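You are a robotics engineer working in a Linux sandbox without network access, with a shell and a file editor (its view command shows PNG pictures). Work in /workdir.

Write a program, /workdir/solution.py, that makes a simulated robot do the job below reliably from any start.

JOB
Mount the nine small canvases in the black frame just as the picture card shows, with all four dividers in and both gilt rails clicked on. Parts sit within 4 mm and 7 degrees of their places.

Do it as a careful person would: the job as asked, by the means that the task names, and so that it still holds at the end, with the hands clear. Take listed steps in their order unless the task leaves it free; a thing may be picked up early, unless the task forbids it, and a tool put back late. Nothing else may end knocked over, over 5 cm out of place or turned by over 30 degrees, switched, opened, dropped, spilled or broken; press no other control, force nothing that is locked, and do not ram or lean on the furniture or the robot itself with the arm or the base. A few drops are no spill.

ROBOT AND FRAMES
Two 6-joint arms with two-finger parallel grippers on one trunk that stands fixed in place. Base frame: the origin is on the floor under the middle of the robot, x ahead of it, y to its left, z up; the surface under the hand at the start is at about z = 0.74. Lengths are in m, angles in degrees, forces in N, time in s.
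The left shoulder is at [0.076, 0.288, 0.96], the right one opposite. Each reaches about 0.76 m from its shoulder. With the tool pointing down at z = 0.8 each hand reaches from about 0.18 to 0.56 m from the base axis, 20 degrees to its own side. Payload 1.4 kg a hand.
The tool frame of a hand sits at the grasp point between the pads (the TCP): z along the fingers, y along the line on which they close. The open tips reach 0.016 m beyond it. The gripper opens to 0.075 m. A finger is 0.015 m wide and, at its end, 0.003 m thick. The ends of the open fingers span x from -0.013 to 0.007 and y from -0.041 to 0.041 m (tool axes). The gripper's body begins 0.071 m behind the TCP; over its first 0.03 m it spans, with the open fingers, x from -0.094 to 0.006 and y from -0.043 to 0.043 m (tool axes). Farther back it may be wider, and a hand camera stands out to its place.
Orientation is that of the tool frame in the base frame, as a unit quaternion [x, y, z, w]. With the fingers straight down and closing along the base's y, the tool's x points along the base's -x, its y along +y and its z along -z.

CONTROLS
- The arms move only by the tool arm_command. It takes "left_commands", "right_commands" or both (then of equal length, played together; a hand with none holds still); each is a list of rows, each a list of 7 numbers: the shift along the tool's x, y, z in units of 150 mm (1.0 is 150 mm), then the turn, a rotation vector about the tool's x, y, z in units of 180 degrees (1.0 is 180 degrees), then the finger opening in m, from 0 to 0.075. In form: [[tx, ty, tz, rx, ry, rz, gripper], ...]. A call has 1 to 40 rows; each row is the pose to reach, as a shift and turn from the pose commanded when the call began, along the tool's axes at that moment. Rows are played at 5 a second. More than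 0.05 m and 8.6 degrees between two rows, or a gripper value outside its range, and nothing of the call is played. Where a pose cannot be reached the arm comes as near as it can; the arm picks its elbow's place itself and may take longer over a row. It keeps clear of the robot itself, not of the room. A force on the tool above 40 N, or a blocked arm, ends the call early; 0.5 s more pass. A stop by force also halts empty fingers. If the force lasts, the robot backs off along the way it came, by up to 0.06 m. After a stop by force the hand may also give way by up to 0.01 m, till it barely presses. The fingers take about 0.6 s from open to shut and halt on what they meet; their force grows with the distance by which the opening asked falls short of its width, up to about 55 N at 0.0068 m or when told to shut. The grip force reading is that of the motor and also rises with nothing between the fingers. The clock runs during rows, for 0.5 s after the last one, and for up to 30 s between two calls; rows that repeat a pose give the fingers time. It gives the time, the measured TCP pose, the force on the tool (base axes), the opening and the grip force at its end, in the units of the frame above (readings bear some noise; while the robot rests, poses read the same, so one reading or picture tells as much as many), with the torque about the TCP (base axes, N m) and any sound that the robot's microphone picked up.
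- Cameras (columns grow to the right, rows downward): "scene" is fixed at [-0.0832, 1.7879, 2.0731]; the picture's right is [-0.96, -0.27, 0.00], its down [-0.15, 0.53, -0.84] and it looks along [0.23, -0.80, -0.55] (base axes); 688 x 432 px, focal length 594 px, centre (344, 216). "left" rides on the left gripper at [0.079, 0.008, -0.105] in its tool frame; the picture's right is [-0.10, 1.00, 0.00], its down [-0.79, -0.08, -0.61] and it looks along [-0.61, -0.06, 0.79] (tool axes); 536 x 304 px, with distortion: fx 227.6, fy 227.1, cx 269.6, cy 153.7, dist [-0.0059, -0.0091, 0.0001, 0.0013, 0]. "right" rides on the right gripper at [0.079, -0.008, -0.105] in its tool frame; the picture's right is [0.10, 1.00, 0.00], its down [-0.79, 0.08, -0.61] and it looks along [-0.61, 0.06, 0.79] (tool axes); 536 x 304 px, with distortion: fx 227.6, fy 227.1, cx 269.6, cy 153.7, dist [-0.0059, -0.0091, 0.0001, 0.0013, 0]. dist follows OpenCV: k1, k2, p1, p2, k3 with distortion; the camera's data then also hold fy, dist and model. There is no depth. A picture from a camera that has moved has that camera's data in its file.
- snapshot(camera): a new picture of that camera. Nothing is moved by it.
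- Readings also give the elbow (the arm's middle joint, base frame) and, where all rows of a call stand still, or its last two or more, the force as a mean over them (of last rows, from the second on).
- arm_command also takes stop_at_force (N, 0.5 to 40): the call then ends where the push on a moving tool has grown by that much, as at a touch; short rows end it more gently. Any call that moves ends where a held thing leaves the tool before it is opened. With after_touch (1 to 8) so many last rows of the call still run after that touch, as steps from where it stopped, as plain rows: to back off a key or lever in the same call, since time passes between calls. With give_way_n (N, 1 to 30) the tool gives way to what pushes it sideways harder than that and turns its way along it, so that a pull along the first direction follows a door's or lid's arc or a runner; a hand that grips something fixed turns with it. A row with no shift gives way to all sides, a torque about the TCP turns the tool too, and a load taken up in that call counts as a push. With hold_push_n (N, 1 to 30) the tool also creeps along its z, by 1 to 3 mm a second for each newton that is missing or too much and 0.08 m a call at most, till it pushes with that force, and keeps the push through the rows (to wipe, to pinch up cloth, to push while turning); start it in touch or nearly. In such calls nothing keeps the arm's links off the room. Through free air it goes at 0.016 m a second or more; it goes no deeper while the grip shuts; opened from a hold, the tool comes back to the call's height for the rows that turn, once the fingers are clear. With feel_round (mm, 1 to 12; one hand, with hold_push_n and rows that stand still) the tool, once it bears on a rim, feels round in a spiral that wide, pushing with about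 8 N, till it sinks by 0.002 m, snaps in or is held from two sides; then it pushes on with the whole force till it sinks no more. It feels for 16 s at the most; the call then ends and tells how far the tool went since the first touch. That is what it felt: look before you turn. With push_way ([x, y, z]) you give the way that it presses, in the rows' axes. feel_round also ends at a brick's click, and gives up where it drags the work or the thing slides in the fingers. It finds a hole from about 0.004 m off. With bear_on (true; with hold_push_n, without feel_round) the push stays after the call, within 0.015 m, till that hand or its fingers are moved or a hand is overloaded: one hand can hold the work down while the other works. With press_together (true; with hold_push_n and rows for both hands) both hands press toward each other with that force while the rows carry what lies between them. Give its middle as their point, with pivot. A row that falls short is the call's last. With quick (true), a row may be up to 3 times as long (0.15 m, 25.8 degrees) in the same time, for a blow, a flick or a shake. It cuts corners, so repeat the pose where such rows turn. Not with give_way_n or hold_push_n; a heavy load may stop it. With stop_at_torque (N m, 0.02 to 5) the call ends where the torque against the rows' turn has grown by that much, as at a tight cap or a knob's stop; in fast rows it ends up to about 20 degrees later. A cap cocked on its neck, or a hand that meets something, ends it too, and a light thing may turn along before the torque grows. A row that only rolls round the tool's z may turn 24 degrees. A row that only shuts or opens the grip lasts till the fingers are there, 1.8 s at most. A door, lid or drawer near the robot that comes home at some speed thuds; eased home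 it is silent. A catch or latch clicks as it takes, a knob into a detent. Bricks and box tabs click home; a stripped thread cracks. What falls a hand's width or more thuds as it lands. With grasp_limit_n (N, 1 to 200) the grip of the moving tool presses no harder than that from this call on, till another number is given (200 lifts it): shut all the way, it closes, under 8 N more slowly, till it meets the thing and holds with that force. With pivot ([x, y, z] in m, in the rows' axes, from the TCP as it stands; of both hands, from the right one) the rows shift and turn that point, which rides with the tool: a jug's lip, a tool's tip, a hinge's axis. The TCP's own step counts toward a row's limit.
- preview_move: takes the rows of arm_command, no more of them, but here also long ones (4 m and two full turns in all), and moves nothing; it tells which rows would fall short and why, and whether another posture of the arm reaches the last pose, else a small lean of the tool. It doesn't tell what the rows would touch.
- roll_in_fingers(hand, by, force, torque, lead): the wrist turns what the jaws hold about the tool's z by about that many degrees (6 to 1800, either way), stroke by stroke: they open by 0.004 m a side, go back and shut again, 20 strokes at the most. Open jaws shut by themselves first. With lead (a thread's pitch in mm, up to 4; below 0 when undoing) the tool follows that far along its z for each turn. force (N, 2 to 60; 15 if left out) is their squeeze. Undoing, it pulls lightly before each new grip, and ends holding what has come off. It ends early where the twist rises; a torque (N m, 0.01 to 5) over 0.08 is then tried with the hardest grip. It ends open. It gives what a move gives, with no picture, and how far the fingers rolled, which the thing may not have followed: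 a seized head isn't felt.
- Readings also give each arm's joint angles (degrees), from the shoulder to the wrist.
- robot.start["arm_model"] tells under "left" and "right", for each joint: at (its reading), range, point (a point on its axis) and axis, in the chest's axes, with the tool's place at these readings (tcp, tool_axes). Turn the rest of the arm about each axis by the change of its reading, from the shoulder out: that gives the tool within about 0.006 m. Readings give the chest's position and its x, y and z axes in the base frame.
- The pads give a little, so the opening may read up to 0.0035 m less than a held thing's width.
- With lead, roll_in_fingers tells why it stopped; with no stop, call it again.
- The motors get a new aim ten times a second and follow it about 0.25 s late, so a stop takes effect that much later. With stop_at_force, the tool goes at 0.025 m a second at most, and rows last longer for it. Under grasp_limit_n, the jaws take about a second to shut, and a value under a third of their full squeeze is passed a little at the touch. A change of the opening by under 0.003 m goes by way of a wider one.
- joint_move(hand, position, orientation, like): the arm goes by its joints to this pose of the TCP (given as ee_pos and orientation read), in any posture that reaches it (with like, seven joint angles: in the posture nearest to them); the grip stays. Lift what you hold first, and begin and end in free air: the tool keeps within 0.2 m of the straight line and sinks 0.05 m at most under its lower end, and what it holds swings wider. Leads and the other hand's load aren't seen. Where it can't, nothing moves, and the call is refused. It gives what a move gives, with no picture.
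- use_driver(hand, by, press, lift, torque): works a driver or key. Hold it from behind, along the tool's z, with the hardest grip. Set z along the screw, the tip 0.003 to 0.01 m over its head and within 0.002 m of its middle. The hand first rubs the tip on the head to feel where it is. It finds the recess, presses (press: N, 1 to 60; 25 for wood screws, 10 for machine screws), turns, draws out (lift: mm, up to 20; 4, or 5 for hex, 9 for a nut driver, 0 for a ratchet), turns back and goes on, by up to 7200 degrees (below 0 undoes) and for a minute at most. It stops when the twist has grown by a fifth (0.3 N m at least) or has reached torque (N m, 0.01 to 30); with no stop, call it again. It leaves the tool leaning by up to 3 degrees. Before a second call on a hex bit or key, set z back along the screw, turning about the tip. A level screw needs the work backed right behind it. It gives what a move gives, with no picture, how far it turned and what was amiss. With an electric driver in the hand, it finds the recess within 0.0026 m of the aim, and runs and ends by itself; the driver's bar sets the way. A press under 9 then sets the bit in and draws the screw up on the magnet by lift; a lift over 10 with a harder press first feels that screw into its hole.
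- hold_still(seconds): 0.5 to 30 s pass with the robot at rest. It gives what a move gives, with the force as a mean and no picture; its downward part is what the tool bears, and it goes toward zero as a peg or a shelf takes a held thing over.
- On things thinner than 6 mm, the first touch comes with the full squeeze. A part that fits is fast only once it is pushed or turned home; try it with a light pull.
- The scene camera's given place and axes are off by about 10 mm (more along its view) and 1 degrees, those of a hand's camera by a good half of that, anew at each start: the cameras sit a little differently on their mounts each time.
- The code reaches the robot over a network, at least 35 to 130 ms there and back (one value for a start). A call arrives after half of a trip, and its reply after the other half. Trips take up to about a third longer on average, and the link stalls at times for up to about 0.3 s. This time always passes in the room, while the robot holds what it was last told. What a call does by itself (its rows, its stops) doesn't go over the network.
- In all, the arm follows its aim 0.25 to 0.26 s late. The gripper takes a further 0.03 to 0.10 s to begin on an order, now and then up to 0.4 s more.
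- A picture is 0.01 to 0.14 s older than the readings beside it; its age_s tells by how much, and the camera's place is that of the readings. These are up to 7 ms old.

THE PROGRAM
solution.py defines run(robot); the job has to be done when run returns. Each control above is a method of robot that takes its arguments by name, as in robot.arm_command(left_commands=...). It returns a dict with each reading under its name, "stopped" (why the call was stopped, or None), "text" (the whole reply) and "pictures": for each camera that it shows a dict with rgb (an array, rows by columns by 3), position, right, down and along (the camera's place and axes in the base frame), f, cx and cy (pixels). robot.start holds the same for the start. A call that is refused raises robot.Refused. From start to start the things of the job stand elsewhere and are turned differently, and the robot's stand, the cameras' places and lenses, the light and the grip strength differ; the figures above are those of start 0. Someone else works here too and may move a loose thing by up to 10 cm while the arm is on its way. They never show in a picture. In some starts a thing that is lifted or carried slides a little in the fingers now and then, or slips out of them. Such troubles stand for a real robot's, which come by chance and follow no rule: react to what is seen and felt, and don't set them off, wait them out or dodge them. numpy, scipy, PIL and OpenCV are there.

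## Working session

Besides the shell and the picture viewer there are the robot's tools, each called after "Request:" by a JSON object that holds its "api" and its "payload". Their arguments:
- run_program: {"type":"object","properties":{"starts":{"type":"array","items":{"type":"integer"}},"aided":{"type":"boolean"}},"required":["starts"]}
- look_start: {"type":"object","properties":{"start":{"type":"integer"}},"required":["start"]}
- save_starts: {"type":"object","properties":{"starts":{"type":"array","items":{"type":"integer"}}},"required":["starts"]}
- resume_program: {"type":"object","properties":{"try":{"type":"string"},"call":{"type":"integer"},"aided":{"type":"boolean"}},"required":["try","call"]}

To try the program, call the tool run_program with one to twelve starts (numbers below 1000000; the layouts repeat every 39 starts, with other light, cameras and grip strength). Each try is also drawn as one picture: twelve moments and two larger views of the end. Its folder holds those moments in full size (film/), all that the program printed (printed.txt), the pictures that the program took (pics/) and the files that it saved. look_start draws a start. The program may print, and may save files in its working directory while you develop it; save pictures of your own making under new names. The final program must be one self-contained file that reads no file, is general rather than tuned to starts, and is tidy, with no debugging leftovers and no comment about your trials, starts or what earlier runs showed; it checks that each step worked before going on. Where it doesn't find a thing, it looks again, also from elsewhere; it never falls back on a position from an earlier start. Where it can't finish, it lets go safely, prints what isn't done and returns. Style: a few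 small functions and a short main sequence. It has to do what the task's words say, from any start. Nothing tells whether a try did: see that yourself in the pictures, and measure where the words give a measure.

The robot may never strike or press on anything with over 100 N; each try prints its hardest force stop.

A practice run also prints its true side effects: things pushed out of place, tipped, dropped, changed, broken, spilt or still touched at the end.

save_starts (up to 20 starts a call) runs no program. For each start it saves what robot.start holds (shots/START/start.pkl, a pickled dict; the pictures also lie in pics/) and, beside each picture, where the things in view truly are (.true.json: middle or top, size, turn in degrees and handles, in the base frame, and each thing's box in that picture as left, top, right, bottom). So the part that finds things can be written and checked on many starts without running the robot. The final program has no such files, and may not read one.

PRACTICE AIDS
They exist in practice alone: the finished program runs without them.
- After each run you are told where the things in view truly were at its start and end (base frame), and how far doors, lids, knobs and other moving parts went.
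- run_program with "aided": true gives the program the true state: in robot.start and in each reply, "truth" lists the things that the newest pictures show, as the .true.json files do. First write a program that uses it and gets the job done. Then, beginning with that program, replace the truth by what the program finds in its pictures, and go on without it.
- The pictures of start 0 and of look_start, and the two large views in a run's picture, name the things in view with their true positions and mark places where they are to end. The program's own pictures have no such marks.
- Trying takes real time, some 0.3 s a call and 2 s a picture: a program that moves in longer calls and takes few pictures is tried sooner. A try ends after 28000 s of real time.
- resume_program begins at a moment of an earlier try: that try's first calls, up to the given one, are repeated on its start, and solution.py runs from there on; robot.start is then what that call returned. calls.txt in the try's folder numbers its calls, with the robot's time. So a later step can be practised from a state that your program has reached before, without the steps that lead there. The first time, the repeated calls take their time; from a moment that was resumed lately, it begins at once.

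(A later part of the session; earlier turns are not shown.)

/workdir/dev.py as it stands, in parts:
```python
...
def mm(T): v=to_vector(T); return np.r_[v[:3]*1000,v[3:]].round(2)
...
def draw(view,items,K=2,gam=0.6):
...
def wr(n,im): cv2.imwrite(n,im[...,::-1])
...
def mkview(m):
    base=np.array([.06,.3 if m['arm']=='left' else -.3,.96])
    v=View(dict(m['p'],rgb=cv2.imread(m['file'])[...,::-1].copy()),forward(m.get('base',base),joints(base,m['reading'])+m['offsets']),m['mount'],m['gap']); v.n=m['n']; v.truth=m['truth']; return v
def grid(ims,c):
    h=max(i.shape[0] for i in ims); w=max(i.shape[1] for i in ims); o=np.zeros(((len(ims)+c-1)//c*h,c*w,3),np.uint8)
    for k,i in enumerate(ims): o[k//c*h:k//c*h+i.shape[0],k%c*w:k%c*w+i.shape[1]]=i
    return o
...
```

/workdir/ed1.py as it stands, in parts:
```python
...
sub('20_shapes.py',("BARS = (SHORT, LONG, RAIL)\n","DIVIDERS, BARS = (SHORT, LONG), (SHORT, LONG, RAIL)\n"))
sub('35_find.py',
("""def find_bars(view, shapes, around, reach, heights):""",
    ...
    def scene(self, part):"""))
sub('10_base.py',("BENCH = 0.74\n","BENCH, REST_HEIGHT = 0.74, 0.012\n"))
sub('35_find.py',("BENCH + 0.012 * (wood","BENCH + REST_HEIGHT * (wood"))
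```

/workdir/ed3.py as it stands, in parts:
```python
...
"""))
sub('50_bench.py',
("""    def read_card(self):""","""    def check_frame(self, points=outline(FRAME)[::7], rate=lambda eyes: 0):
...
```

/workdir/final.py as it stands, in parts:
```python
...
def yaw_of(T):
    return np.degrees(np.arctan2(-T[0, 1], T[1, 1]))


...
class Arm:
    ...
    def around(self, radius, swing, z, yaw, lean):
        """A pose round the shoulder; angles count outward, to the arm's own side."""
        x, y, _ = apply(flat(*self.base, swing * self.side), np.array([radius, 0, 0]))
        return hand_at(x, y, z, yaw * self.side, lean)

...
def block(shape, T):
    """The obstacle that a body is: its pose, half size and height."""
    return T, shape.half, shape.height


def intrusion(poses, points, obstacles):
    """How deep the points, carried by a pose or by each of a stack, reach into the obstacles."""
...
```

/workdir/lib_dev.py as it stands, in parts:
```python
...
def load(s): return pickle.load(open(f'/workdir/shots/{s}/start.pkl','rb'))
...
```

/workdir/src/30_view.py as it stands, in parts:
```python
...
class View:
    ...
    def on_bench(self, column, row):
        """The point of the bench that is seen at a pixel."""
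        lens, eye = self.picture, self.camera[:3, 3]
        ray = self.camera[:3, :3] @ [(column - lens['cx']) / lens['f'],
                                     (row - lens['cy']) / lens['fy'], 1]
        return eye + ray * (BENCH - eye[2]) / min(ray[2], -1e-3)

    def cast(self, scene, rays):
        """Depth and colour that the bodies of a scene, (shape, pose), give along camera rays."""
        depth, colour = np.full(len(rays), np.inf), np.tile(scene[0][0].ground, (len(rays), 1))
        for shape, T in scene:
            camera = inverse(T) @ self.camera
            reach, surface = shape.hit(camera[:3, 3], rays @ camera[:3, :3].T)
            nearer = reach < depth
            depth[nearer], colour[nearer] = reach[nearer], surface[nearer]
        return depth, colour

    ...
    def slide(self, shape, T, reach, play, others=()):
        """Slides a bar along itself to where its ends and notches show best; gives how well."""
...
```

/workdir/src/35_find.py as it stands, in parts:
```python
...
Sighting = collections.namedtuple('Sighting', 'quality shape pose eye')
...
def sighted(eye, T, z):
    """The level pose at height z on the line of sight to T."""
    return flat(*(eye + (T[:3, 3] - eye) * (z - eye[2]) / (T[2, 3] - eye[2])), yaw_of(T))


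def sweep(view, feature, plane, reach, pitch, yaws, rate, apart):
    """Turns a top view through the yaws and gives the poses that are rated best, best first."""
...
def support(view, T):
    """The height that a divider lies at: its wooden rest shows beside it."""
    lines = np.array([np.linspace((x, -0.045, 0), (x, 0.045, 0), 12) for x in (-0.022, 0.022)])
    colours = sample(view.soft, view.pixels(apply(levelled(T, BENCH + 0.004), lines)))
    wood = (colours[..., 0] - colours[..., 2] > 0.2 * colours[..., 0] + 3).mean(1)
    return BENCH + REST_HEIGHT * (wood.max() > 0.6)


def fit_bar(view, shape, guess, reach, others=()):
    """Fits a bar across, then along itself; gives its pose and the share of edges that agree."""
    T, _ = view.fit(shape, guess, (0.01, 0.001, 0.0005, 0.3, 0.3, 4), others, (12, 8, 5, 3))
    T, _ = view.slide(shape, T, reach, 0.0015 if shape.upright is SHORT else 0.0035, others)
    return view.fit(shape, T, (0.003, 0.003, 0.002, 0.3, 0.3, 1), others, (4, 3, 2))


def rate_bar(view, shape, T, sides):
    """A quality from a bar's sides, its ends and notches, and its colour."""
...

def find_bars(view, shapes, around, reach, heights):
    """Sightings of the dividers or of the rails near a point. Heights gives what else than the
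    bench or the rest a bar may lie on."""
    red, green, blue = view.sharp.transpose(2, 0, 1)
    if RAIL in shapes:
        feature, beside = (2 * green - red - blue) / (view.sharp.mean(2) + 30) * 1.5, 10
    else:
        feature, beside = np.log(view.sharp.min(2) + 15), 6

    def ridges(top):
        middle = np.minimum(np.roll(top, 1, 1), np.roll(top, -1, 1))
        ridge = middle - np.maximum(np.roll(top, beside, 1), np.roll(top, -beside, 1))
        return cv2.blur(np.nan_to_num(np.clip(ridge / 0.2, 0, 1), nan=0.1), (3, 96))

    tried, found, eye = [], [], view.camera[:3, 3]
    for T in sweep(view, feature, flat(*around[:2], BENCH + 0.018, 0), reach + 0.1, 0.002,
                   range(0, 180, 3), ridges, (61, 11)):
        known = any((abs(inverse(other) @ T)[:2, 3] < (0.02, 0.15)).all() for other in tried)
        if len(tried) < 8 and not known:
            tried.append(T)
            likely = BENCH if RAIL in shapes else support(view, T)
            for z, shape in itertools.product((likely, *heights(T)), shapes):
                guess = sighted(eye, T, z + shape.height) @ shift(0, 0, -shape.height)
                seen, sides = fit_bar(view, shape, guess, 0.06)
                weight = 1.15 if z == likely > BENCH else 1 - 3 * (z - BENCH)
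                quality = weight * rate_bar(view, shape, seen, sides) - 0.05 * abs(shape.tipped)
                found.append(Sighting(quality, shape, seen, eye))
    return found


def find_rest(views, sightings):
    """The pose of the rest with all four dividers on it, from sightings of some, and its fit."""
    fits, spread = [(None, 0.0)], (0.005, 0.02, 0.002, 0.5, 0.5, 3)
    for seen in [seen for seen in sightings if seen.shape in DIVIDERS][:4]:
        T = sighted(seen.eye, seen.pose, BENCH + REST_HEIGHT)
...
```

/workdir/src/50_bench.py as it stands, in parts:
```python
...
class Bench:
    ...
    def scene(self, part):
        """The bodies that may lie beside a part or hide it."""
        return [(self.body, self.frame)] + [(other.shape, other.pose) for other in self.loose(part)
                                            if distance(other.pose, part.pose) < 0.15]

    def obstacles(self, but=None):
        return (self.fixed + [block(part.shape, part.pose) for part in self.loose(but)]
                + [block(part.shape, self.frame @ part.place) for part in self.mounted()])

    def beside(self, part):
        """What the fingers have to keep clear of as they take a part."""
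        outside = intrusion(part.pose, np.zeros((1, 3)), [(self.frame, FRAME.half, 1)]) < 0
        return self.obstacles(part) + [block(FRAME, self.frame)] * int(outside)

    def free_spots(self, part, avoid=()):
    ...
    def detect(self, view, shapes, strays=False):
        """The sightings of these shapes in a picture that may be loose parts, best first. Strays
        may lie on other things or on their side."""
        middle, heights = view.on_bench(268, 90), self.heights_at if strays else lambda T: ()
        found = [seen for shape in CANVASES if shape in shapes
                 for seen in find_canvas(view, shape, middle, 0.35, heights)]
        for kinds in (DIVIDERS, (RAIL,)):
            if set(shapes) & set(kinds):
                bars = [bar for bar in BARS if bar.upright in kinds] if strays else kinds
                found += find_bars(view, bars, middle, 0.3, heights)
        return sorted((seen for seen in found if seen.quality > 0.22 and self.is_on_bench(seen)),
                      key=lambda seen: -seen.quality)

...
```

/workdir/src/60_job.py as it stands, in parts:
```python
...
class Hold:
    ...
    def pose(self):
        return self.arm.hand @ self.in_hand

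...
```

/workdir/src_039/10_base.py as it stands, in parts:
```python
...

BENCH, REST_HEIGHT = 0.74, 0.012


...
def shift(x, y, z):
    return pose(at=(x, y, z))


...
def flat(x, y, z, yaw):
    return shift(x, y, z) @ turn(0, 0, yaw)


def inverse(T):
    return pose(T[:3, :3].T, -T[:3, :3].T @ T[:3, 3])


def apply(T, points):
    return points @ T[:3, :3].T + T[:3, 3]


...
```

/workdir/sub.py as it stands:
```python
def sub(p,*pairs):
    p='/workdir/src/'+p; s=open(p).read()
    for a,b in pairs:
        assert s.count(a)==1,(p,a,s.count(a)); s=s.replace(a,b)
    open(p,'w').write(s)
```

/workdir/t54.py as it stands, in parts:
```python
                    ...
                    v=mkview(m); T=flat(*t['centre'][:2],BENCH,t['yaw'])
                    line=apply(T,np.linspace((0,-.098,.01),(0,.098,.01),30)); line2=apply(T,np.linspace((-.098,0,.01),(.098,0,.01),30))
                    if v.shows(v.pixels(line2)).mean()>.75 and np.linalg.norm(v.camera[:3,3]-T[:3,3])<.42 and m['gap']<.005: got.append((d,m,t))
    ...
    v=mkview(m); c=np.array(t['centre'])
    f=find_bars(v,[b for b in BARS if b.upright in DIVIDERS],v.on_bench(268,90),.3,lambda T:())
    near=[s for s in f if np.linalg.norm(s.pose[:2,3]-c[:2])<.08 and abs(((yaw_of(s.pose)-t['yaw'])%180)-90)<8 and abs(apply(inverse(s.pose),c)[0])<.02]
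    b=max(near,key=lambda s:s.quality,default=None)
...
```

View /workdir/v/a.png

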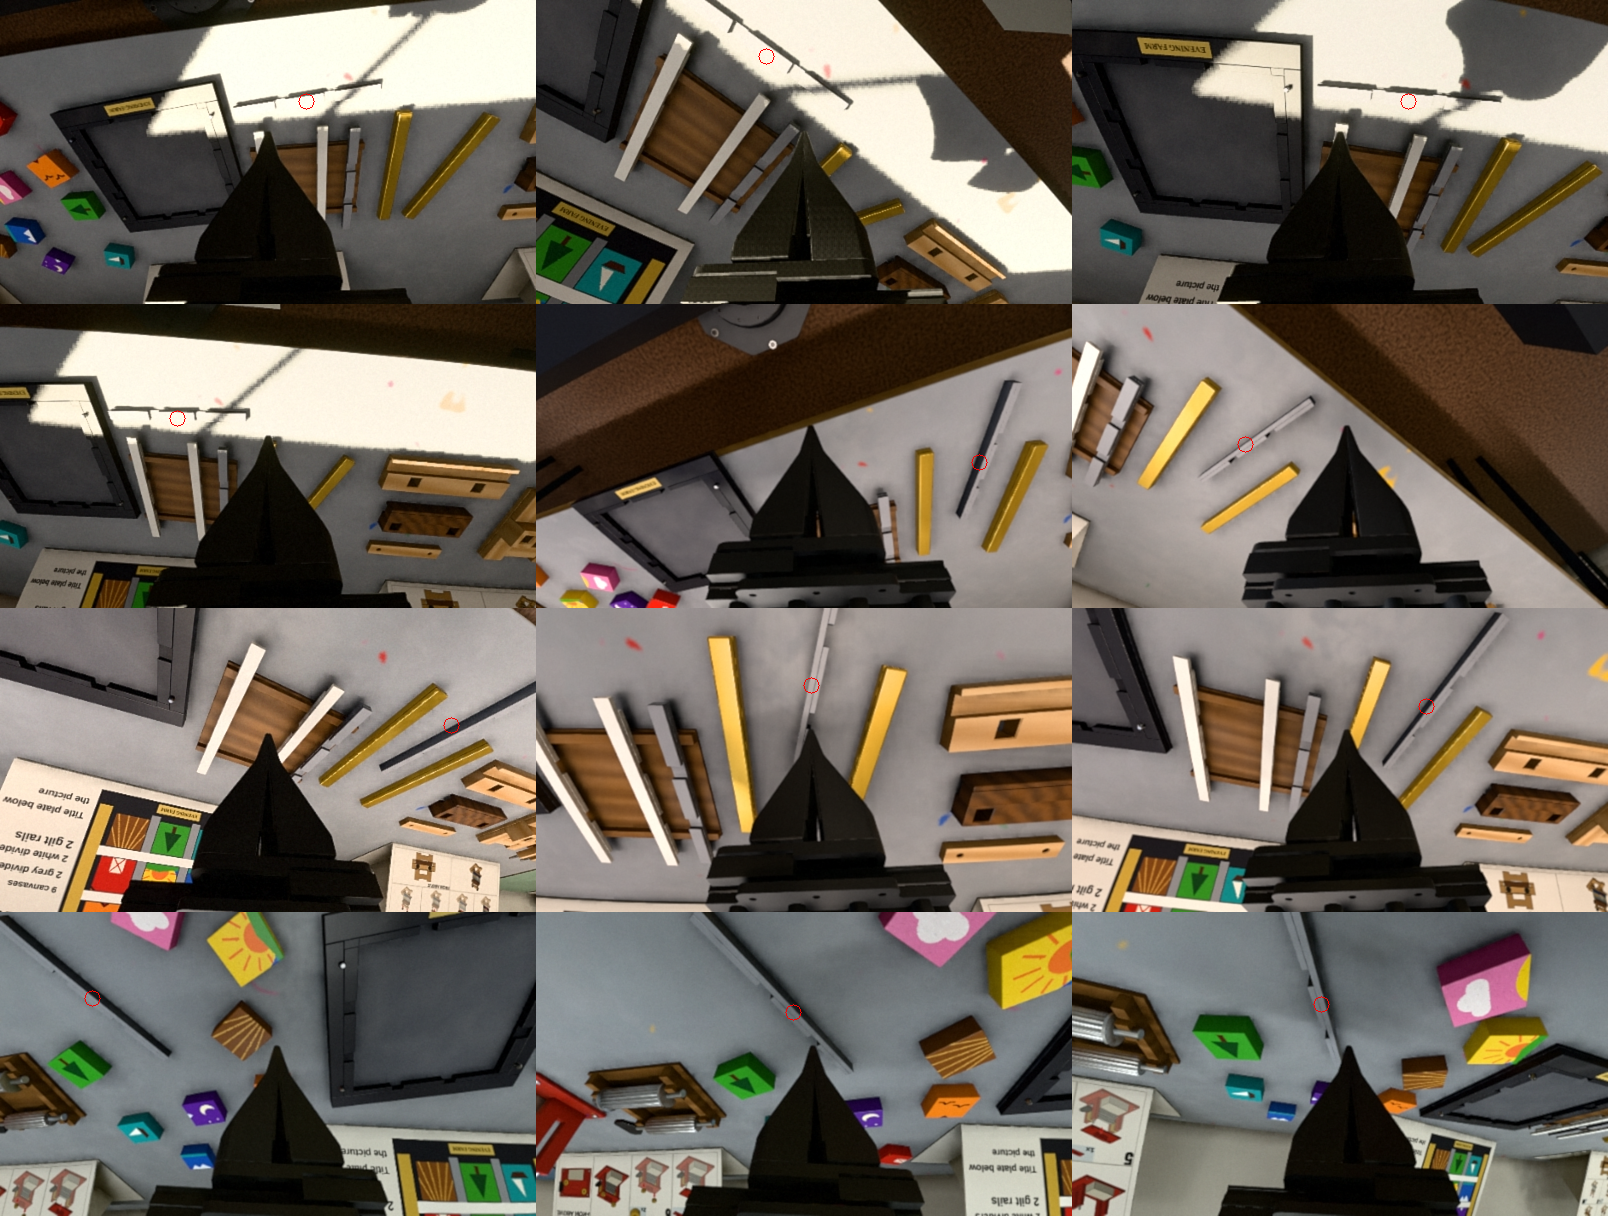

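```bash
cd /workdir && cp -r src src_043 && python3 - <<'E'
from sub import sub
sub('35_find.py',('''    if RAIL in shapes:
        feature, beside = (2 * green - red - blue) / (view.sharp.mean(2) + 30) * 1.5, 10
    else:
        feature, beside = np.log(view.sharp.min(2) + 15), 6

    def ridges(top):
        middle = np.minimum(np.roll(top, 1, 1), np.roll(top, -1, 1))
        ridge = middle - np.maximum(np.roll(top, beside, 1), np.roll(top, -beside, 1))
        return cv2.blur(np.nan_to_num(np.clip(ridge / 0.2, 0, 1), nan=0.1), (3, 96))

    tried, found, eye = [], [], view.camera[:3, 3]
    for T in sweep(view, feature, flat(*around[:2], BENCH + 0.018, 0), reach + 0.1, 0.002,
                   range(0, 180, 3), ridges, (61, 11)):
        known = any((abs(inverse(other) @ T)[:2, 3] < (0.02, 0.15)).all() for other in tried)
        if len(tried) < 8 and not known:
            tried.append(T)
            likely = BENCH if RAIL in shapes else support(view, T)
            for z, shape in itertools.product((likely, *heights(T)), shapes):
                guess = sighted(eye, T, z + shape.height) @ shift(0, 0, -shape.height)
                seen, sides = fit_bar(view, shape, guess, 0.06)
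                weight = 1.15 if z == likely > BENCH else 1 - 3 * (z - BENCH)
                quality = weight * rate_bar(view, shape, seen, sides) - 0.05 * abs(shape.tipped)
                found.append(Sighting(quality, shape, seen, eye))
    return found
''','''    if RAIL in shapes:
        gold = (2 * green - red - blue) / (view.sharp.mean(2) + 30) * 1.5
        lines = find_lines(view, gold, around, 1, 10)
    else:
        lines = find_lines(view, np.log(view.sharp.min(2) + 15), around, 1, 6)
    found, eye = [], view.camera[:3, 3]
    for T in lines:
        likely = BENCH if RAIL in shapes else support(view, T)
        for z, shape in itertools.product((likely, *heights(T)), shapes):
            guess = sighted(eye, T, z + shape.height) @ shift(0, 0, -shape.height)
            seen, sides = fit_bar(view, shape, guess, 0.06)
            weight = 1.15 if z == likely > BENCH else 1 - 3 * (z - BENCH)
            quality = weight * rate_bar(view, shape, seen, sides) - 0.05 * abs(shape.tipped)
            found.append(Sighting(quality, shape, seen, eye))
    if SHORT in shapes:
        found += find_shaded(view, [bar for bar in shapes if bar.upright is SHORT], around)
    return found


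def find_shaded(view, shapes, around):
    """Sightings of a grey divider on the grey bench, where only its shaded side stands out."""
    found, eye = [], view.camera[:3, 3]
    for T in find_lines(view, -np.log(view.sharp.max(2) + 15), around, 0, 6):
        T = sighted(eye, T, BENCH + 0.005) @ shift(0, 0, -0.005)
        for shape, side in itertools.product(shapes, (1, -1)):
            seen, sides = fit_bar(view, shape, T @ shift(side * shape.half[0], 0, 0), 0.06)
            quality = rate_bar(view, shape, seen, sides) - 0.05 * abs(shape.tipped)
            found.append(Sighting(quality, shape, seen, eye))
    return found
'''),('''def find_bars(view, shapes, around, reach, heights):''','''def find_lines(view, feature, around, inner, outer):
    """Poses along the longest ridges of a feature near a point. A ridge is high at the inner
    distance from its middle and low at the outer one, both in steps of 2 mm."""
    def ridges(top):
        middle = np.minimum(np.roll(top, inner, 1), np.roll(top, -inner, 1))
        ridge = middle - np.maximum(np.roll(top, outer, 1), np.roll(top, -outer, 1))
        return cv2.blur(np.nan_to_num(np.clip(ridge / 0.2, 0, 1), nan=0.1), (3, 96))

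    lines = []
    for T in sweep(view, feature, flat(*around[:2], BENCH + 0.018, 0), 0.4, 0.002,
                   range(0, 180, 3), ridges, (61, 11)):
        if len(lines) < 8 and not any((abs(inverse(line) @ T)[:2, 3] < (0.02, 0.15)).all()
                                      for line in lines):
            lines.append(T)
    return lines


def find_bars(view, shapes, around, heights):'''))
sub('50_bench.py',('find_bars(view, bars, middle, 0.3, heights)','find_bars(view, bars, middle, heights)'))
sub('30_view.py',('''        depth, colour = np.full(len(rays), np.inf), np.tile(scene[0][0].ground, (len(rays), 1))
''','''        first, T = scene[0]
        ground = first.ground.clip(GROUND[0] * (T[2, 3] < BENCH + 0.005))
        depth, colour = np.full(len(rays), np.inf), np.tile(ground, (len(rays), 1))
'''))
sub('10_base.py',('BENCH, REST_HEIGHT = 0.74, 0.012','BENCH, REST_HEIGHT = 0.74, 0.012\nGROUND=[115]'))
E
cat > t55.py <<'E'
exec(open('dev.py').read())
import sys
say=lambda *a:0
out=pickle.load(open('bench_div.pkl','rb'))
GR=[b for b in BARS if b.upright is SHORT]
# fit from truth for different grounds, and rank of candidate lines
for d,m,t in out:
    v=mkview(m); c=np.array(t['centre']); T=flat(*c[:2],BENCH,t['yaw']+90)
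    L=find_lines(v,-np.log(v.sharp.max(2)+15),v.on_bench(268,90),0,6)
    rk=[(k,(apply(inverse(sighted(v.camera[:3,3],l,BENCH+.005)),c)*1000).round()[:2]) for k,l in enumerate(L) if abs(l[:3,0]@T[:3,0])>.99 and np.linalg.norm(l[:2,3]-c[:2])<.1 and abs(apply(inverse(l),c)[0])<.035]
    s=''
    for g in (85,115,128,140):
        GROUND[0]=g; r=[]
        for sh in (GR[:1] if t['tilt']<45 else GR[1:]):
            for dx in (-.008,-.004,0,.004,.008):
                seen,sides=fit_bar(v,sh,T@shift(dx,0,0),.03); r.append((rate_bar(v,sh,seen,sides),sides,v.slide(sh,seen,.003,.0015)[1]))
        s+=' | %.2f %.2f %.2f'%max(r)
    print(d[5:],m['n'],'%.0f'%t['tilt'],s,rk)
E
time python3 t55.py
```

```text
033_start8 57 0  | 0.00 0.53 0.25 | 0.00 0.52 0.25 | 0.00 0.51 0.25 | 0.00 0.00 0.48 []
033_start8 76 0  | 0.00 0.57 0.33 | 0.00 0.56 0.33 | 0.00 0.55 0.33 | 0.00 0.00 0.46 []
033_start8 75 0  | 0.00 0.33 0.31 | 0.00 0.32 0.31 | 0.00 0.32 0.20 | 0.30 0.35 0.45 []
033_start8 56 0  | 0.47 0.59 0.33 | 0.39 0.49 0.33 | 0.39 0.49 0.33 | 0.41 0.47 0.45 []
041_start120 43 90  | 0.00 0.16 0.49 | 0.00 0.22 0.49 | 0.00 0.21 0.49 | 0.00 0.28 0.63 []
041_start120 45 90  | 0.00 0.14 0.31 | 0.00 0.17 0.32 | 0.00 0.17 0.32 | 0.00 0.23 0.96 []
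041_start120 46 90  | 0.00 0.14 0.67 | 0.00 0.14 0.53 | 0.00 0.14 0.53 | 0.00 0.32 0.82 []
041_start120 21 90  | 0.00 0.09 0.43 | 0.00 0.08 0.43 | 0.00 0.07 0.43 | 0.00 0.15 0.54 []
041_start120 41 90  | 0.00 0.11 0.35 | 0.00 0.14 0.45 | 0.00 0.16 0.45 | 0.00 0.20 0.41 []
043_start0 67 90  | 0.13 0.16 0.36 | 0.03 0.04 0.37 | 0.00 0.06 0.28 | 0.02 0.02 0.34 []
043_start0 49 90  | 0.00 0.13 0.29 | 0.00 0.07 0.20 | 0.00 0.07 0.20 | 0.00 0.09 0.28 []
043_start0 51 90  | 0.00 0.14 0.18 | 0.00 0.07 0.17 | 0.00 0.08 0.17 | 0.00 0.04 0.22 []
043_start0 50 90  | 0.00 0.13 0.24 | 0.00 0.09 0.18 | 0.00 0.09 0.18 | 0.03 0.03 0.49 []
043_start10 57 0  | 0.00 0.02 0.28 | 0.00 0.02 0.29 | 0.00 0.02 0.29 | 0.01 0.02 0.40 []
043_start10 46 0  | 0.00 0.04 0.18 | 0.00 0.04 0.18 | 0.00 0.04 0.18 | 0.00 0.02 0.20 []
043_start12 58 0  | 0.00 0.08 0.47 | 0.00 0.05 0.40 | 0.00 0.05 0.40 | 0.00 0.06 0.52 []
043_start12 64 0  | 0.00 0.13 0.22 | 0.08 0.12 0.35 | 0.08 0.12 0.35 | 0.00 0.14 0.15 []
043_start12 48 0  | 0.00 0.08 0.31 | 0.00 0.07 0.30 | 0.00 0.07 0.30 | 0.00 0.08 0.42 []
043_start12 64 0  | 0.00 0.14 0.27 | 0.00 0.14 0.27 | 0.00 0.14 0.27 | 0.14 0.17 0.44 []
043_start12 52 0  | 0.10 0.11 0.48 | 0.11 0.12 0.48 | 0.11 0.12 0.48 | 0.16 0.16 0.99 []
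043_start12 50 0  | 0.12 0.14 0.48 | 0.12 0.14 0.48 | 0.11 0.13 0.48 | 0.13 0.15 0.56 []
043_start12 53 0  | 0.12 0.14 0.49 | 0.16 0.19 0.48 | 0.15 0.17 0.48 | 0.15 0.16 0.56 []
043_start12 57 0  | 0.10 0.11 0.45 | 0.09 0.10 0.45 | 0.09 0.11 0.45 | 0.13 0.14 0.55 []
043_start12 61 0  | 0.12 0.13 0.45 | 0.12 0.14 0.44 | 0.12 0.14 0.44 | 0.12 0.16 0.37 []
043_start12 51 0  | 0.00 0.07 0.41 | 0.00 0.05 0.41 | 0.00 0.06 0.41 | 0.00 0.17 0.47 []
043_start2 62 0  | 0.06 0.07 0.37 | 0.05 0.07 0.38 | 0.06 0.07 0.38 | 0.03 0.04 0.47 []
043_start2 72 0  | 0.02 0.02 0.34 | 0.04 0.06 0.35 | 0.04 0.05 0.35 | 0.07 0.08 0.48 []
043_start2 49 0  | 0.00 0.04 0.31 | 0.00 0.03 0.31 | 0.00 0.04 0.31 | 0.05 0.05 0.46 []
043_start2 65 0  | 0.07 0.08 0.35 | 0.07 0.09 0.35 | 0.07 0.09 0.35 | 0.10 0.11 0.41 []
043_start2 55 0  | 0.04 0.05 0.34 | 0.03 0.04 0.34 | 0.05 0.07 0.34 | 0.13 0.15 0.46 []
043_start2 59 0  | 0.05 0.06 0.35 | 0.06 0.08 0.35 | 0.06 0.08 0.35 | 0.13 0.15 0.42 []
043_start2 52 0  | 0.08 0.11 0.37 | 0.06 0.09 0.43 | 0.06 0.09 0.43 | 0.09 0.12 0.43 []
043_start2 67 0  | 0.00 0.09 0.20 | 0.00 0.06 0.20 | 0.00 0.06 0.20 | 0.07 0.09 0.44 []
043_start2 54 0  | 0.13 0.17 0.37 | 0.04 0.05 0.38 | 0.04 0.05 0.38 | 0.09 0.10 0.51 []
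043_start2 50 0  | 0.04 0.05 0.34 | 0.06 0.08 0.33 | 0.06 0.07 0.33 | 0.09 0.10 0.40 []
043_start4 51 0  | 0.02 0.03 0.34 | 0.05 0.07 0.35 | 0.05 0.06 0.35 | 0.00 0.00 0.50 []
043_start4 57 0  | 0.06 0.07 0.44 | 0.07 0.08 0.41 | 0.08 0.09 0.42 | 0.10 0.12 0.47 []
043_start4 47 0  | 0.08 0.09 0.51 | 0.07 0.08 0.51 | 0.07 0.07 0.51 | 0.06 0.07 0.42 []
043_start4 55 0  | 0.05 0.06 0.34 | 0.04 0.05 0.40 | 0.04 0.06 0.40 | 0.11 0.15 0.45 []
043_start4 62 0  | 0.10 0.11 0.49 | 0.08 0.09 0.51 | 0.08 0.09 0.51 | 0.08 0.10 0.39 []
043_start4 46 0  | 0.02 0.02 0.37 | 0.02 0.03 0.36 | 0.02 0.03 0.36 | 0.04 0.04 0.50 []
043_start4 52 0  | 0.00 0.08 0.30 | 0.00 0.06 0.30 | 0.00 0.06 0.30 | 0.05 0.06 0.45 []
043_start4 50 0  | 0.05 0.07 0.36 | 0.06 0.07 0.36 | 0.06 0.08 0.36 | 0.20 0.25 0.43 []
real	0m34.680s
user	0m35.199s
sys	0m0.682s
```

```bash
cd /workdir && sed -i "s/t\['yaw'\]+90)/t['yaw'])/" t55.py && sed -i "s/abs(((yaw_of(s.pose)-t\['yaw'\])%180)-90)<8/abs(((yaw_of(s.pose)-t['yaw']+90)%180)-90)<8/; s/v.on_bench(268,90),.3,lambda/v.on_bench(268,90),lambda/; s/line2=apply(T,np.linspace((-.098,0,.01),(.098,0,.01),30))/line2=line/" t54.py && rm bench_div.pkl && python3 t54.py | tail -1 && time python3 t55.py
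```

```text
31 40
033_start8 73 0  | 0.26 0.32 0.38 | 0.20 0.24 0.37 | 0.20 0.25 0.38 | 0.00 0.46 0.20 [(4, array([11., 17.]))]
033_start8 74 0  | 0.26 0.32 0.33 | 0.19 0.24 0.34 | 0.20 0.24 0.36 | 0.00 0.53 0.21 [(4, array([10.,  6.]))]
033_start8 75 0  | 0.47 0.58 0.35 | 0.39 0.49 0.34 | 0.40 0.49 0.34 | 0.00 0.50 0.33 [(2, array([13.,  9.]))]
033_start8 57 0  | 0.47 0.52 0.52 | 0.48 0.50 0.60 | 0.49 0.51 0.60 | 0.48 0.51 0.57 [(3, array([11.,  1.]))]
041_start120 46 90  | 0.00 0.67 0.16 | 0.00 0.78 0.11 | 0.00 0.78 0.11 | 0.77 1.00 0.33 [(3, array([-10.,   9.]))]
041_start120 41 90  | 0.76 0.88 0.43 | 0.78 0.92 0.42 | 0.78 0.92 0.42 | 1.00 1.00 0.66 [(2, array([1., 6.]))]
041_start120 45 90  | 0.90 0.90 0.69 | 0.87 0.87 0.69 | 0.87 0.87 0.69 | 0.98 0.98 0.98 [(5, array([6., 1.]))]
041_start120 43 90  | 0.80 0.88 0.51 | 0.82 0.90 0.52 | 0.82 0.90 0.52 | 1.00 1.00 0.78 [(0, array([ 0., -4.]))]
043_start0 67 90  | 0.00 0.62 0.26 | 0.00 0.75 0.26 | 0.00 0.75 0.26 | 0.98 1.00 0.75 [(1, array([-8., 12.]))]
043_start0 49 90  | 0.60 0.78 0.33 | 0.00 0.83 0.32 | 0.00 0.83 0.32 | 0.85 0.97 0.53 [(1, array([-8., -4.]))]
043_start10 48 0  | 0.73 0.81 0.50 | 0.77 0.87 0.47 | 0.76 0.86 0.48 | 0.96 0.98 0.63 [(4, array([-12.,   2.]))]
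043_start10 47 0  | 0.46 0.51 0.49 | 0.57 0.64 0.49 | 0.57 0.64 0.49 | 0.96 0.96 0.90 [(0, array([6., 3.]))]
043_start12 49 0  | 0.98 0.98 0.87 | 0.98 0.98 0.86 | 0.98 0.98 0.86 | 1.00 1.00 0.99 [(0, array([29., 75.])), (1, array([-8.,  1.]))]
043_start12 57 0  | 0.75 0.93 0.51 | 0.71 0.87 0.51 | 0.71 0.87 0.51 | 0.00 0.00 0.65 []
043_start12 48 0  | 0.87 0.97 0.73 | 0.88 0.97 0.73 | 0.88 0.97 0.73 | 0.90 1.00 0.83 [(7, array([-9., -1.]))]
043_start12 64 0  | 0.80 0.91 0.67 | 0.79 0.89 0.67 | 0.79 0.89 0.67 | 0.88 1.00 0.94 []
043_start12 51 0  | 0.72 0.90 0.56 | 0.69 0.86 0.56 | 0.69 0.86 0.56 | 0.78 0.86 0.63 []
043_start12 50 0  | 0.81 0.86 0.56 | 0.85 0.91 0.55 | 0.85 0.91 0.55 | 0.97 0.97 0.69 [(3, array([-9.,  6.]))]
043_start12 49 0  | 0.66 0.73 0.51 | 0.72 0.79 0.51 | 0.72 0.79 0.51 | 0.97 0.97 0.69 [(2, array([-8.,  3.]))]
043_start12 52 0  | 0.86 0.96 0.62 | 0.77 0.87 0.62 | 0.77 0.87 0.62 | 0.00 0.00 0.85 [(5, array([27., 37.]))]
043_start12 51 0  | 0.87 0.87 0.81 | 0.90 0.90 0.81 | 0.90 0.90 0.81 | 1.00 1.00 0.93 [(3, array([-10.,   2.]))]
043_start12 58 0  | 0.87 0.87 0.76 | 0.91 0.91 0.76 | 0.91 0.91 0.76 | 1.00 1.00 0.87 [(1, array([-9., -0.]))]
043_start2 62 0  | 0.70 0.80 0.53 | 0.74 0.85 0.53 | 0.74 0.85 0.53 | 0.91 0.98 0.63 [(1, array([-12.,   1.]))]
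043_start2 66 0  | 0.84 0.84 0.73 | 0.68 0.68 0.73 | 0.68 0.68 0.73 | 0.00 0.00 0.85 [(3, array([-6.,  4.]))]
043_start2 72 0  | 0.79 0.79 0.84 | 0.85 0.85 0.84 | 0.85 0.85 0.84 | 0.86 0.86 0.98 [(1, array([-11.,   1.]))]
043_start2 65 0  | 0.68 0.72 0.58 | 0.76 0.81 0.58 | 0.76 0.81 0.58 | 0.98 0.99 0.81 [(0, array([-5., 13.]))]
043_start2 59 0  | 0.49 0.60 0.35 | 0.57 0.71 0.34 | 0.57 0.71 0.34 | 0.83 0.93 0.48 [(3, array([-1., -2.]))]
043_start2 54 0  | 0.68 0.73 0.57 | 0.76 0.81 0.57 | 0.76 0.81 0.57 | 0.98 0.98 0.72 [(4, array([-9., -0.]))]
043_start2 51 0  | 0.62 0.63 0.64 | 0.73 0.74 0.64 | 0.73 0.74 0.64 | 0.97 0.97 0.84 [(0, array([-9.,  7.]))]
043_start2 55 0  | 0.84 0.84 0.67 | 0.76 0.76 0.66 | 0.76 0.76 0.66 | 0.88 0.88 0.78 [(1, array([-11.,   0.]))]
043_start2 52 0  | 0.57 0.61 0.53 | 0.67 0.73 0.54 | 0.67 0.73 0.54 | 0.97 0.97 0.89 [(4, array([-9.,  4.]))]
043_start2 67 0  | 0.84 0.84 0.83 | 0.72 0.72 0.83 | 0.72 0.72 0.83 | 0.72 0.72 0.97 [(3, array([ 14., -10.]))]
043_start4 50 0  | 0.69 0.83 0.55 | 0.74 0.88 0.55 | 0.73 0.88 0.55 | 0.87 0.97 0.68 [(7, array([10.,  7.]))]
043_start4 57 0  | 0.64 0.64 0.73 | 0.77 0.77 0.82 | 0.77 0.77 0.82 | 0.96 0.96 0.93 [(1, array([ 16., -10.]))]
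043_start4 47 0  | 0.67 0.67 0.70 | 0.76 0.76 0.70 | 0.76 0.76 0.70 | 0.98 0.98 0.94 [(3, array([11., -5.]))]
043_start4 52 0  | 0.88 0.88 0.84 | 0.88 0.88 0.84 | 0.88 0.88 0.84 | 0.97 0.97 0.97 [(7, array([10., -1.]))]
043_start4 62 0  | 0.67 0.67 0.82 | 0.78 0.78 0.82 | 0.78 0.78 0.82 | 1.00 1.00 0.96 [(0, array([ 8., -0.]))]
043_start4 46 0  | 0.87 0.87 0.67 | 0.91 0.91 0.67 | 0.91 0.91 0.67 | 0.98 0.98 0.96 [(0, array([12., -4.]))]
043_start4 51 0  | 0.79 0.88 0.50 | 0.82 0.91 0.50 | 0.82 0.91 0.50 | 0.97 0.99 0.62 []
043_start4 48 0  | 0.56 0.59 0.58 | 0.70 0.72 0.60 | 0.70 0.72 0.60 | 0.98 0.98 0.82 [(1, array([14., -5.]))]
real	0m29.447s
user	0m30.221s
sys	0m0.524s
```

```bash
cd /workdir && cat > t56.py <<'E'
exec(open('dev.py').read())
import sys
say=lambda *a:0
out=pickle.load(open('bench_div.pkl','rb'))
g=int(sys.argv[1]); GROUND[0]=g
if len(sys.argv)>2: find_shaded=lambda *a:[]
res=[];fps=[];ims=[];t0=time.time()
for d,m,t in out:
    v=mkview(m); c=np.array(t['centre'])
    f=find_bars(v,[b for b in BARS if b.upright in DIVIDERS],v.on_bench(268,90),lambda T:())
    near=[s for s in f if np.linalg.norm(s.pose[:2,3]-c[:2])<.08 and abs(((yaw_of(s.pose)-t['yaw']+90)%180)-90)<8 and abs(apply(inverse(s.pose),c)[0])<.02]
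    b=max(near,key=lambda s:s.quality,default=None)
    bars=[u for u in m['truth'] if 'divider' in u['name']]
    fp=[s for s in f if s.quality>.41 and .15<s.pose[0,3]<.7 and not any(abs(((yaw_of(s.pose)-u['yaw']+90)%180)-90)<8 and (np.abs(apply(inverse(s.pose),np.array(u['centre']))[:2])<(.02,.08)).all() for u in bars)]
    fp.sort(key=lambda s:-s.quality)
    ok=bool(b) and b.quality>.41 and b.shape.upright is SHORT and bool(b.shape.tipped)==(t['tilt']>45) and abs(apply(inverse(b.pose),c)[1])<.012
    res.append(ok); fps.append(fp[0].quality if fp else 0)
    print(d[5:],m['n'],'%.0f'%t['tilt'],ok,b and '%.2f %s %s'%(b.quality,b.shape.name,(apply(inverse(b.pose),c)*1000).round()),'FP',[('%.2f'%s.quality,s.shape.name[:8],list(mm(s.pose)[:2].round())) for s in fp[:1]])
    if fp: ims.append(draw(v,[(fp[0].shape,fp[0].pose)],1,1))
print(sum(res),len(res),np.sort(fps)[::-1][:20],(time.time()-t0)/len(res))
if ims: wr('v/fp%d.png'%g,grid(ims[:12],3))
E
(python3 t56.py 85 x | tail -1; python3 t56.py 115 > o1.txt) & python3 t56.py 140 > o2.txt; wait; cat o1.txt; tail -1 o2.txt
```

```text
8 40 [0.82 0.73 0.63 0.62 0.6  0.42 0.   0.   0.   0.   0.   0.   0.   0.   0.   0.   0.   0.   0.   0.  ] 0.8071769058704377
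033_start8 73 0 False 0.00 grey divider [ 4. 12.  5.] FP []
033_start8 74 0 False 0.42 white divider [1. 2. 6.] FP [('0.54', 'grey div', [np.float64(408.0), np.float64(-41.0)])]
033_start8 75 0 False 0.16 tipped grey divider [14. 14.  6.] FP [('0.49', 'grey div', [np.float64(320.0), np.float64(201.0)])]
033_start8 57 0 False 0.37 tipped grey divider [7. 5. 4.] FP [('0.51', 'grey div', [np.float64(399.0), np.float64(-36.0)])]
041_start120 46 90 False 0.00 grey divider [-16.  18.   7.] FP []
041_start120 41 90 True 0.73 tipped grey divider [-4. -4.  8.] FP []
041_start120 45 90 True 0.82 tipped grey divider [-2. -7.  9.] FP []
041_start120 43 90 True 0.77 tipped grey divider [-4. -3.  9.] FP []
043_start0 67 90 False 0.00 grey divider [-2. 72.  7.] FP []
043_start0 49 90 False 0.00 grey divider [-18. -53.   7.] FP []
043_start10 48 0 True 0.77 grey divider [-5.  3.  6.] FP []
043_start10 47 0 True 0.57 grey divider [-3.  2.  6.] FP []
043_start12 49 0 True 0.98 grey divider [-0.  3.  7.] FP []
043_start12 57 0 False None FP []
043_start12 48 0 True 0.88 grey divider [-1. -1.  5.] FP []
043_start12 64 0 True 0.79 grey divider [1. 2. 4.] FP []
043_start12 51 0 False None FP []
043_start12 50 0 True 0.84 grey divider [-0.  2.  6.] FP []
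043_start12 49 0 True 0.72 grey divider [1. 1. 7.] FP []
043_start12 52 0 True 0.77 grey divider [-0.  2.  5.] FP [('0.66', 'grey div', [np.float64(450.0), np.float64(-197.0)])]
043_start12 51 0 True 0.90 grey divider [-2. -2.  6.] FP []
043_start12 58 0 True 0.91 grey divider [-1. -2.  6.] FP []
043_start2 62 0 True 0.74 grey divider [-4. -0.  5.] FP []
043_start2 66 0 True 0.68 grey divider [ 2. -1.  5.] FP []
043_start2 72 0 True 0.85 grey divider [-2. -7.  7.] FP []
043_start2 65 0 True 0.76 grey divider [5. 5. 7.] FP [('0.65', 'grey div', [np.float64(472.0), np.float64(123.0)])]
043_start2 59 0 True 0.57 grey divider [ 6. -4.  5.] FP []
043_start2 54 0 True 0.76 grey divider [-1.  0.  7.] FP [('0.53', 'grey div', [np.float64(473.0), np.float64(-92.0)])]
043_start2 51 0 True 0.72 grey divider [4. 0. 9.] FP []
043_start2 55 0 True 0.76 grey divider [-4. -2.  4.] FP []
043_start2 52 0 True 0.67 grey divider [-1.  1.  6.] FP []
043_start2 67 0 True 0.72 grey divider [ 5. -7.  8.] FP []
043_start4 50 0 True 0.73 grey divider [-0. -1.  7.] FP [('0.60', 'white di', [np.float64(650.0), np.float64(389.0)])]
043_start4 57 0 True 0.77 grey divider [ 7. -7.  9.] FP []
043_start4 47 0 True 0.76 grey divider [ 2. -1.  7.] FP []
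043_start4 52 0 True 0.88 grey divider [ 1. -5. 11.] FP [('0.73', 'white di', [np.float64(670.0), np.float64(115.0)])]
043_start4 62 0 True 0.77 grey divider [1. 0. 5.] FP [('0.82', 'white di', [np.float64(634.0), np.float64(394.0)])]
043_start4 46 0 True 0.91 grey divider [ 3. -1.  8.] FP [('0.42', 'white di', [np.float64(657.0), np.float64(373.0)])]
043_start4 51 0 True 0.81 grey divider [ 1. -2.  7.] FP [('0.62', 'white di', [np.float64(688.0), np.float64(141.0)])]
043_start4 48 0 True 0.70 grey divider [ 3. -2.  7.] FP []
31 40 [0.82 0.73 0.66 0.65 0.62 0.6  0.54 0.53 0.51 0.49 0.42 0.   0.   0.   0.   0.   0.   0.   0.   0.  ] 2.0030144810676576
29 40 [0.92 0.92 0.89 0.89 0.78 0.75 0.73 0.72 0.71 0.62 0.62 0.61 0.6  0.6  0.53 0.5  0.48 0.46 0.44 0.44] 1.9615398943424225
```

View /workdir/v/fp115.png

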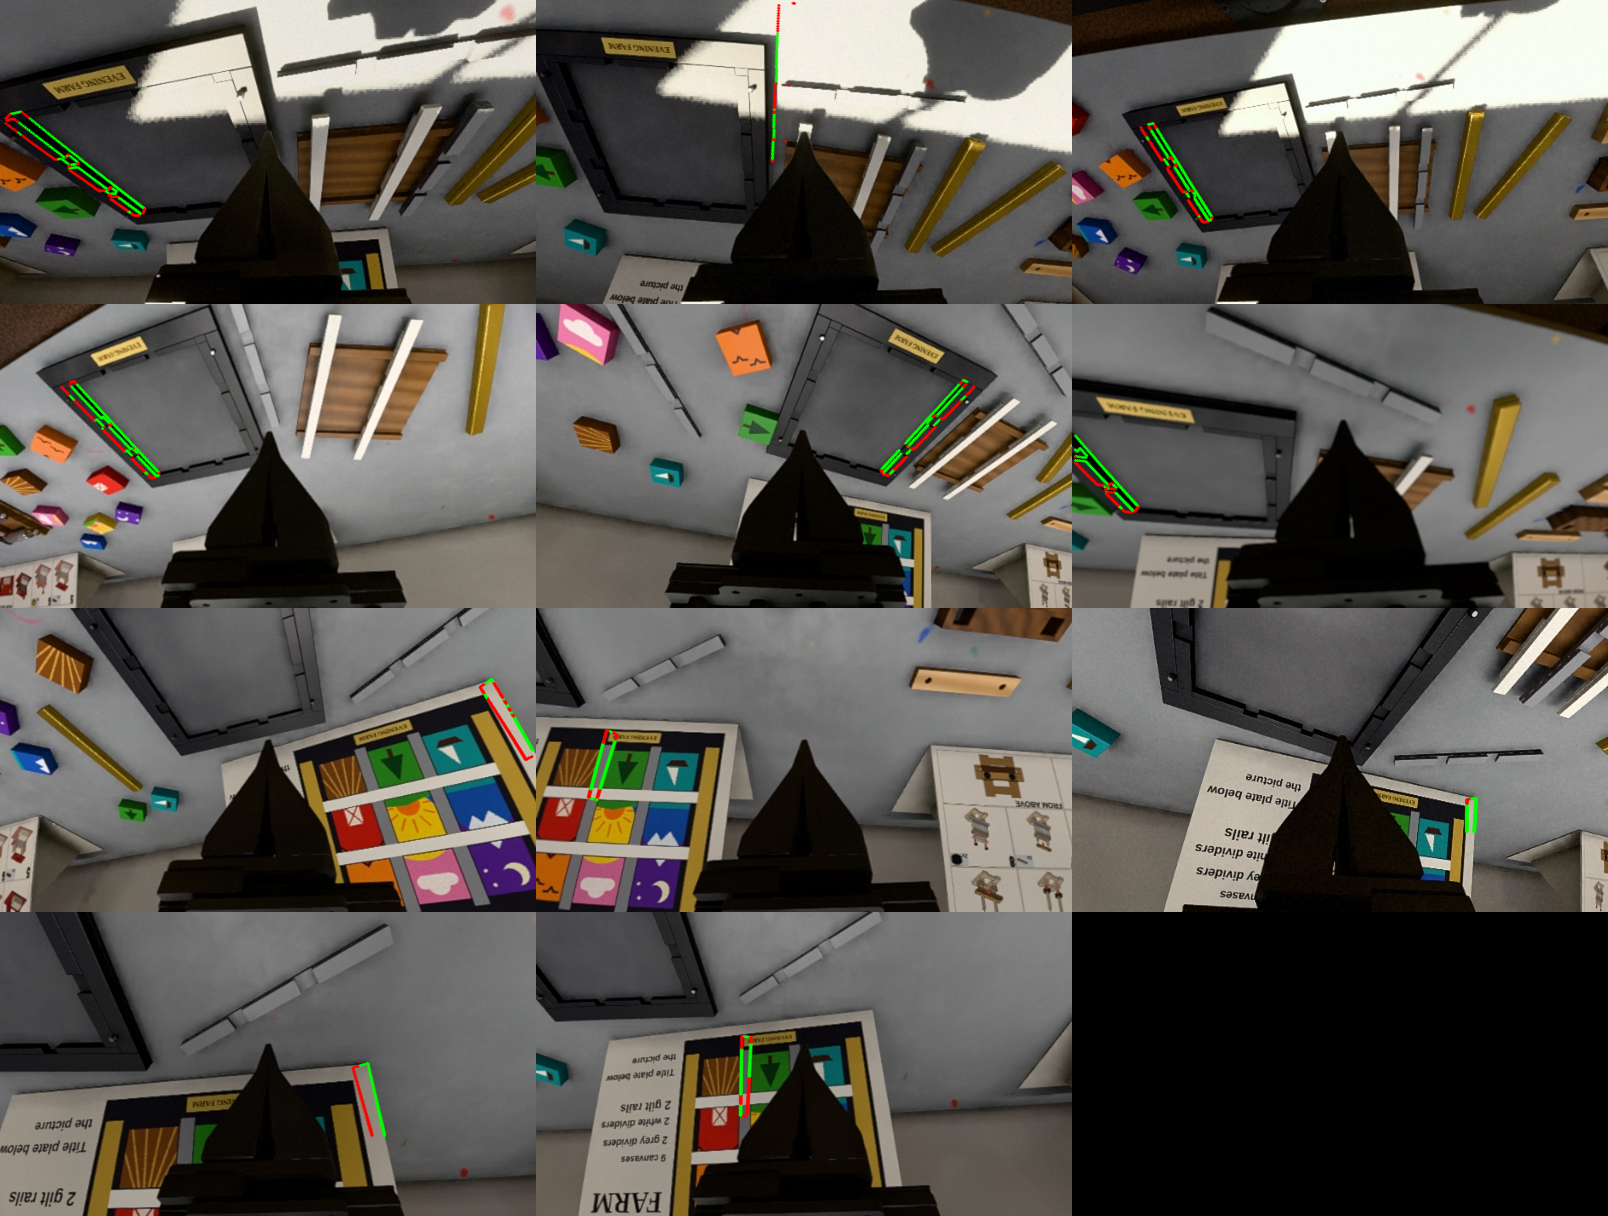

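```bash
cd /workdir && python3 - <<'E'
from sub import sub
sub('35_find.py',('''    if SHORT in shapes:
        found += find_shaded(view, [bar for bar in shapes if bar.upright is SHORT], around)
''',''),('''def find_shaded(view, shapes, around):
    """Sightings of a grey divider on the grey bench, where only its shaded side stands out."""
    found, eye = [], view.camera[:3, 3]
''','''def find_shaded(view, around):
    """Sightings of a grey divider on the grey bench, where only its shaded side stands out."""
    found, eye, shapes = [], view.camera[:3, 3], [bar for bar in BARS if bar.upright is SHORT]
'''))
sub('50_bench.py',('''                found += find_bars(view, bars, middle, heights)
''','''                found += find_bars(view, bars, middle, heights)
        if strays and SHORT in shapes:
            found += [seen for seen in find_shaded(view, middle)
                      if not self.is_over_frame(seen.pose, 0.012)]
'''),('''        outside = intrusion(part.pose, np.zeros((1, 3)), [(self.frame, FRAME.half, 1)]) < 0
        return self.obstacles(part) + [block(FRAME, self.frame)] * int(outside)
''','''        frame = [] if self.is_over_frame(part.pose) else [block(FRAME, self.frame)]
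        return self.obstacles(part) + frame
'''),('''    def beside(self, part):''','''    def is_over_frame(self, T, room=0.0):
        return (np.abs(inverse(self.frame) @ T)[:2, 3] < FRAME.half + room).all()

    def beside(self, part):'''))
sub('30_view.py',('''        first, T = scene[0]
        ground = first.ground.clip(GROUND[0] * (T[2, 3] < BENCH + 0.005))
''','''        first, T = scene[0]
        ground = first.ground.clip(115) if T[2, 3] < BENCH + 0.005 else first.ground
'''))
sub('10_base.py',('\nGROUND=[115]',''))
E
grep -h "dip\|PLAN grey" runs/041_start120/log.txt runs/042_start120/log.txt | head -20; grep -h "roll \|edge down" runs/04[012]_start120/log.txt; grep -B3 -A6 "TEXT.*\(left the\|slip\|lost\)" runs/039_start135/log.txt runs/039_start107/log.txt runs/039_start120/log.txt | cut -c1-260 | head -60; ls exp*.py; grep -l "drop" exp*.py t*.py
```

```text
301 PLAN grey divider 0.0 left side -90 lean 0 [452. 159. 762.  85.] [335. 140. 740.   0.] False askew
   roll 21.1 [419.   300.   740.     0.     0.    75.36] [ 58.45  72.74  59.65  -0.75   4.78 -78.33]
   edge down [ 0.4   7.53 -2.11 -1.71  0.33 -0.03]
   roll 18.7 [419.   300.   740.     0.     0.    75.36] [ 58.65  72.21  60.41  -0.91   4.43 -78.43]
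   edge down [-1.72 10.6  -3.36 -0.98 -0.53 -0.44]
runs/039_start135/log.txt-    at 0.79 [-2.04 -0.74 -1.35 -0.15  0.6  -0.18]  n 61
runs/039_start135/log.txt-    gap 12.4
runs/039_start135/log.txt-    held 0.84 [ 0.13 -0.41 -0.01 -0.05 -0.05 -0.12]  n 62
runs/039_start135/log.txt:   TEXT left stopped in row 13 (left hand): the held thing left the tool; the commanded pose is now the measured one
runs/039_start135/log.txt-    anchor left [0. 0. 0. 0. 0. 0.]
runs/039_start135/log.txt-    anchored [-0.25  0.45  0.49 -0.07 -0.09  0.  ]
runs/039_start135/log.txt-  TROUBLE the left arm is stopped: stopped in row 13 (left hand): the held thing left the tool; the commanded pose is now the measured one
runs/039_start135/log.txt-    frame 0.91 [-2.63  2.81 -1.28 -0.09  0.3   0.49]
runs/039_start135/log.txt-  found white divider [424.99  18.9  739.97   0.28  -0.45  45.82] 0.86 askew
runs/039_start135/log.txt-  found white divider [454.29 214.82 751.41   0.09   0.01  89.55] 0.94 
--
runs/039_start107/log.txt-      settle [ 0.22 -0.1   0.37 -0.01 -0.28 -0.11]
runs/039_start107/log.txt-    at 0.77 [-0.93  1.66  0.63 -0.02 -0.09  0.7 ]  n 159
runs/039_start107/log.txt-    gap 49.1
runs/039_start107/log.txt:   TEXT right stopped in row 5 (right hand): the held thing left the tool; the commanded pose is now the measured one
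runs/039_start107/log.txt-    anchor right [0. 0. 0. 0. 0. 0.]
runs/039_start107/log.txt-    anchored [-0.   -0.2  -0.1   0.   -0.11 -0.  ]
runs/039_start107/log.txt-  TROUBLE the right arm is stopped: stopped in row 5 (right hand): the held thing left the tool; the commanded pose is now the measured one
runs/039_start107/log.txt-  found sun canvas [ 521.04 -431.68  739.95   -0.27    0.16   85.87] 0.87 
runs/039_start107/log.txt-CHECKPOINT 483 sun canvas
runs/039_start107/log.txt-1163 PLAN sun canvas 0.5 right side -0 lean 0 [ 521. -432.  740.   86.] [ 393. -121.  746.   90.] True 
--
runs/039_start120/log.txt-    at 0.72 [-1.18  0.01 -0.13 -0.1  -0.06 -0.12]  n 41
runs/039_start120/log.txt-    gap 12.4
runs/039_start120/log.txt-    held 0.72 [ 0.06 -0.14  0.02 -0.01  0.07 -0.04]  n 42
runs/039_start120/log.txt:   TEXT left stopped in row 8 (left hand): the held thing left the tool; the commanded pose is now the measured one
runs/039_start120/log.txt-    anchor left [0. 0. 0. 0. 0. 0.]
runs/039_start120/log.txt-    anchored [-0.37  0.21 -0.98 -0.11  0.12  0.  ]
runs/039_start120/log.txt-  TROUBLE the left arm is stopped: stopped in row 8 (left hand): the held thing left the tool; the commanded pose is now the measured one
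runs/039_start120/log.txt-    frame 0.50 [ 7.83  0.46  6.28 -0.19 -0.31  0.79]
runs/039_start120/log.txt-    frame 0.81 [12.58  4.49  2.65  0.32  0.02  1.19]
runs/039_start120/log.txt-  found white divider [508.7   27.62 752.56  -0.16  -0.14  84.77] 1.04 
exp.py
exp_div.py
exp_f.py
exp_f2.py
exp_ins.py
exp_s.py
```

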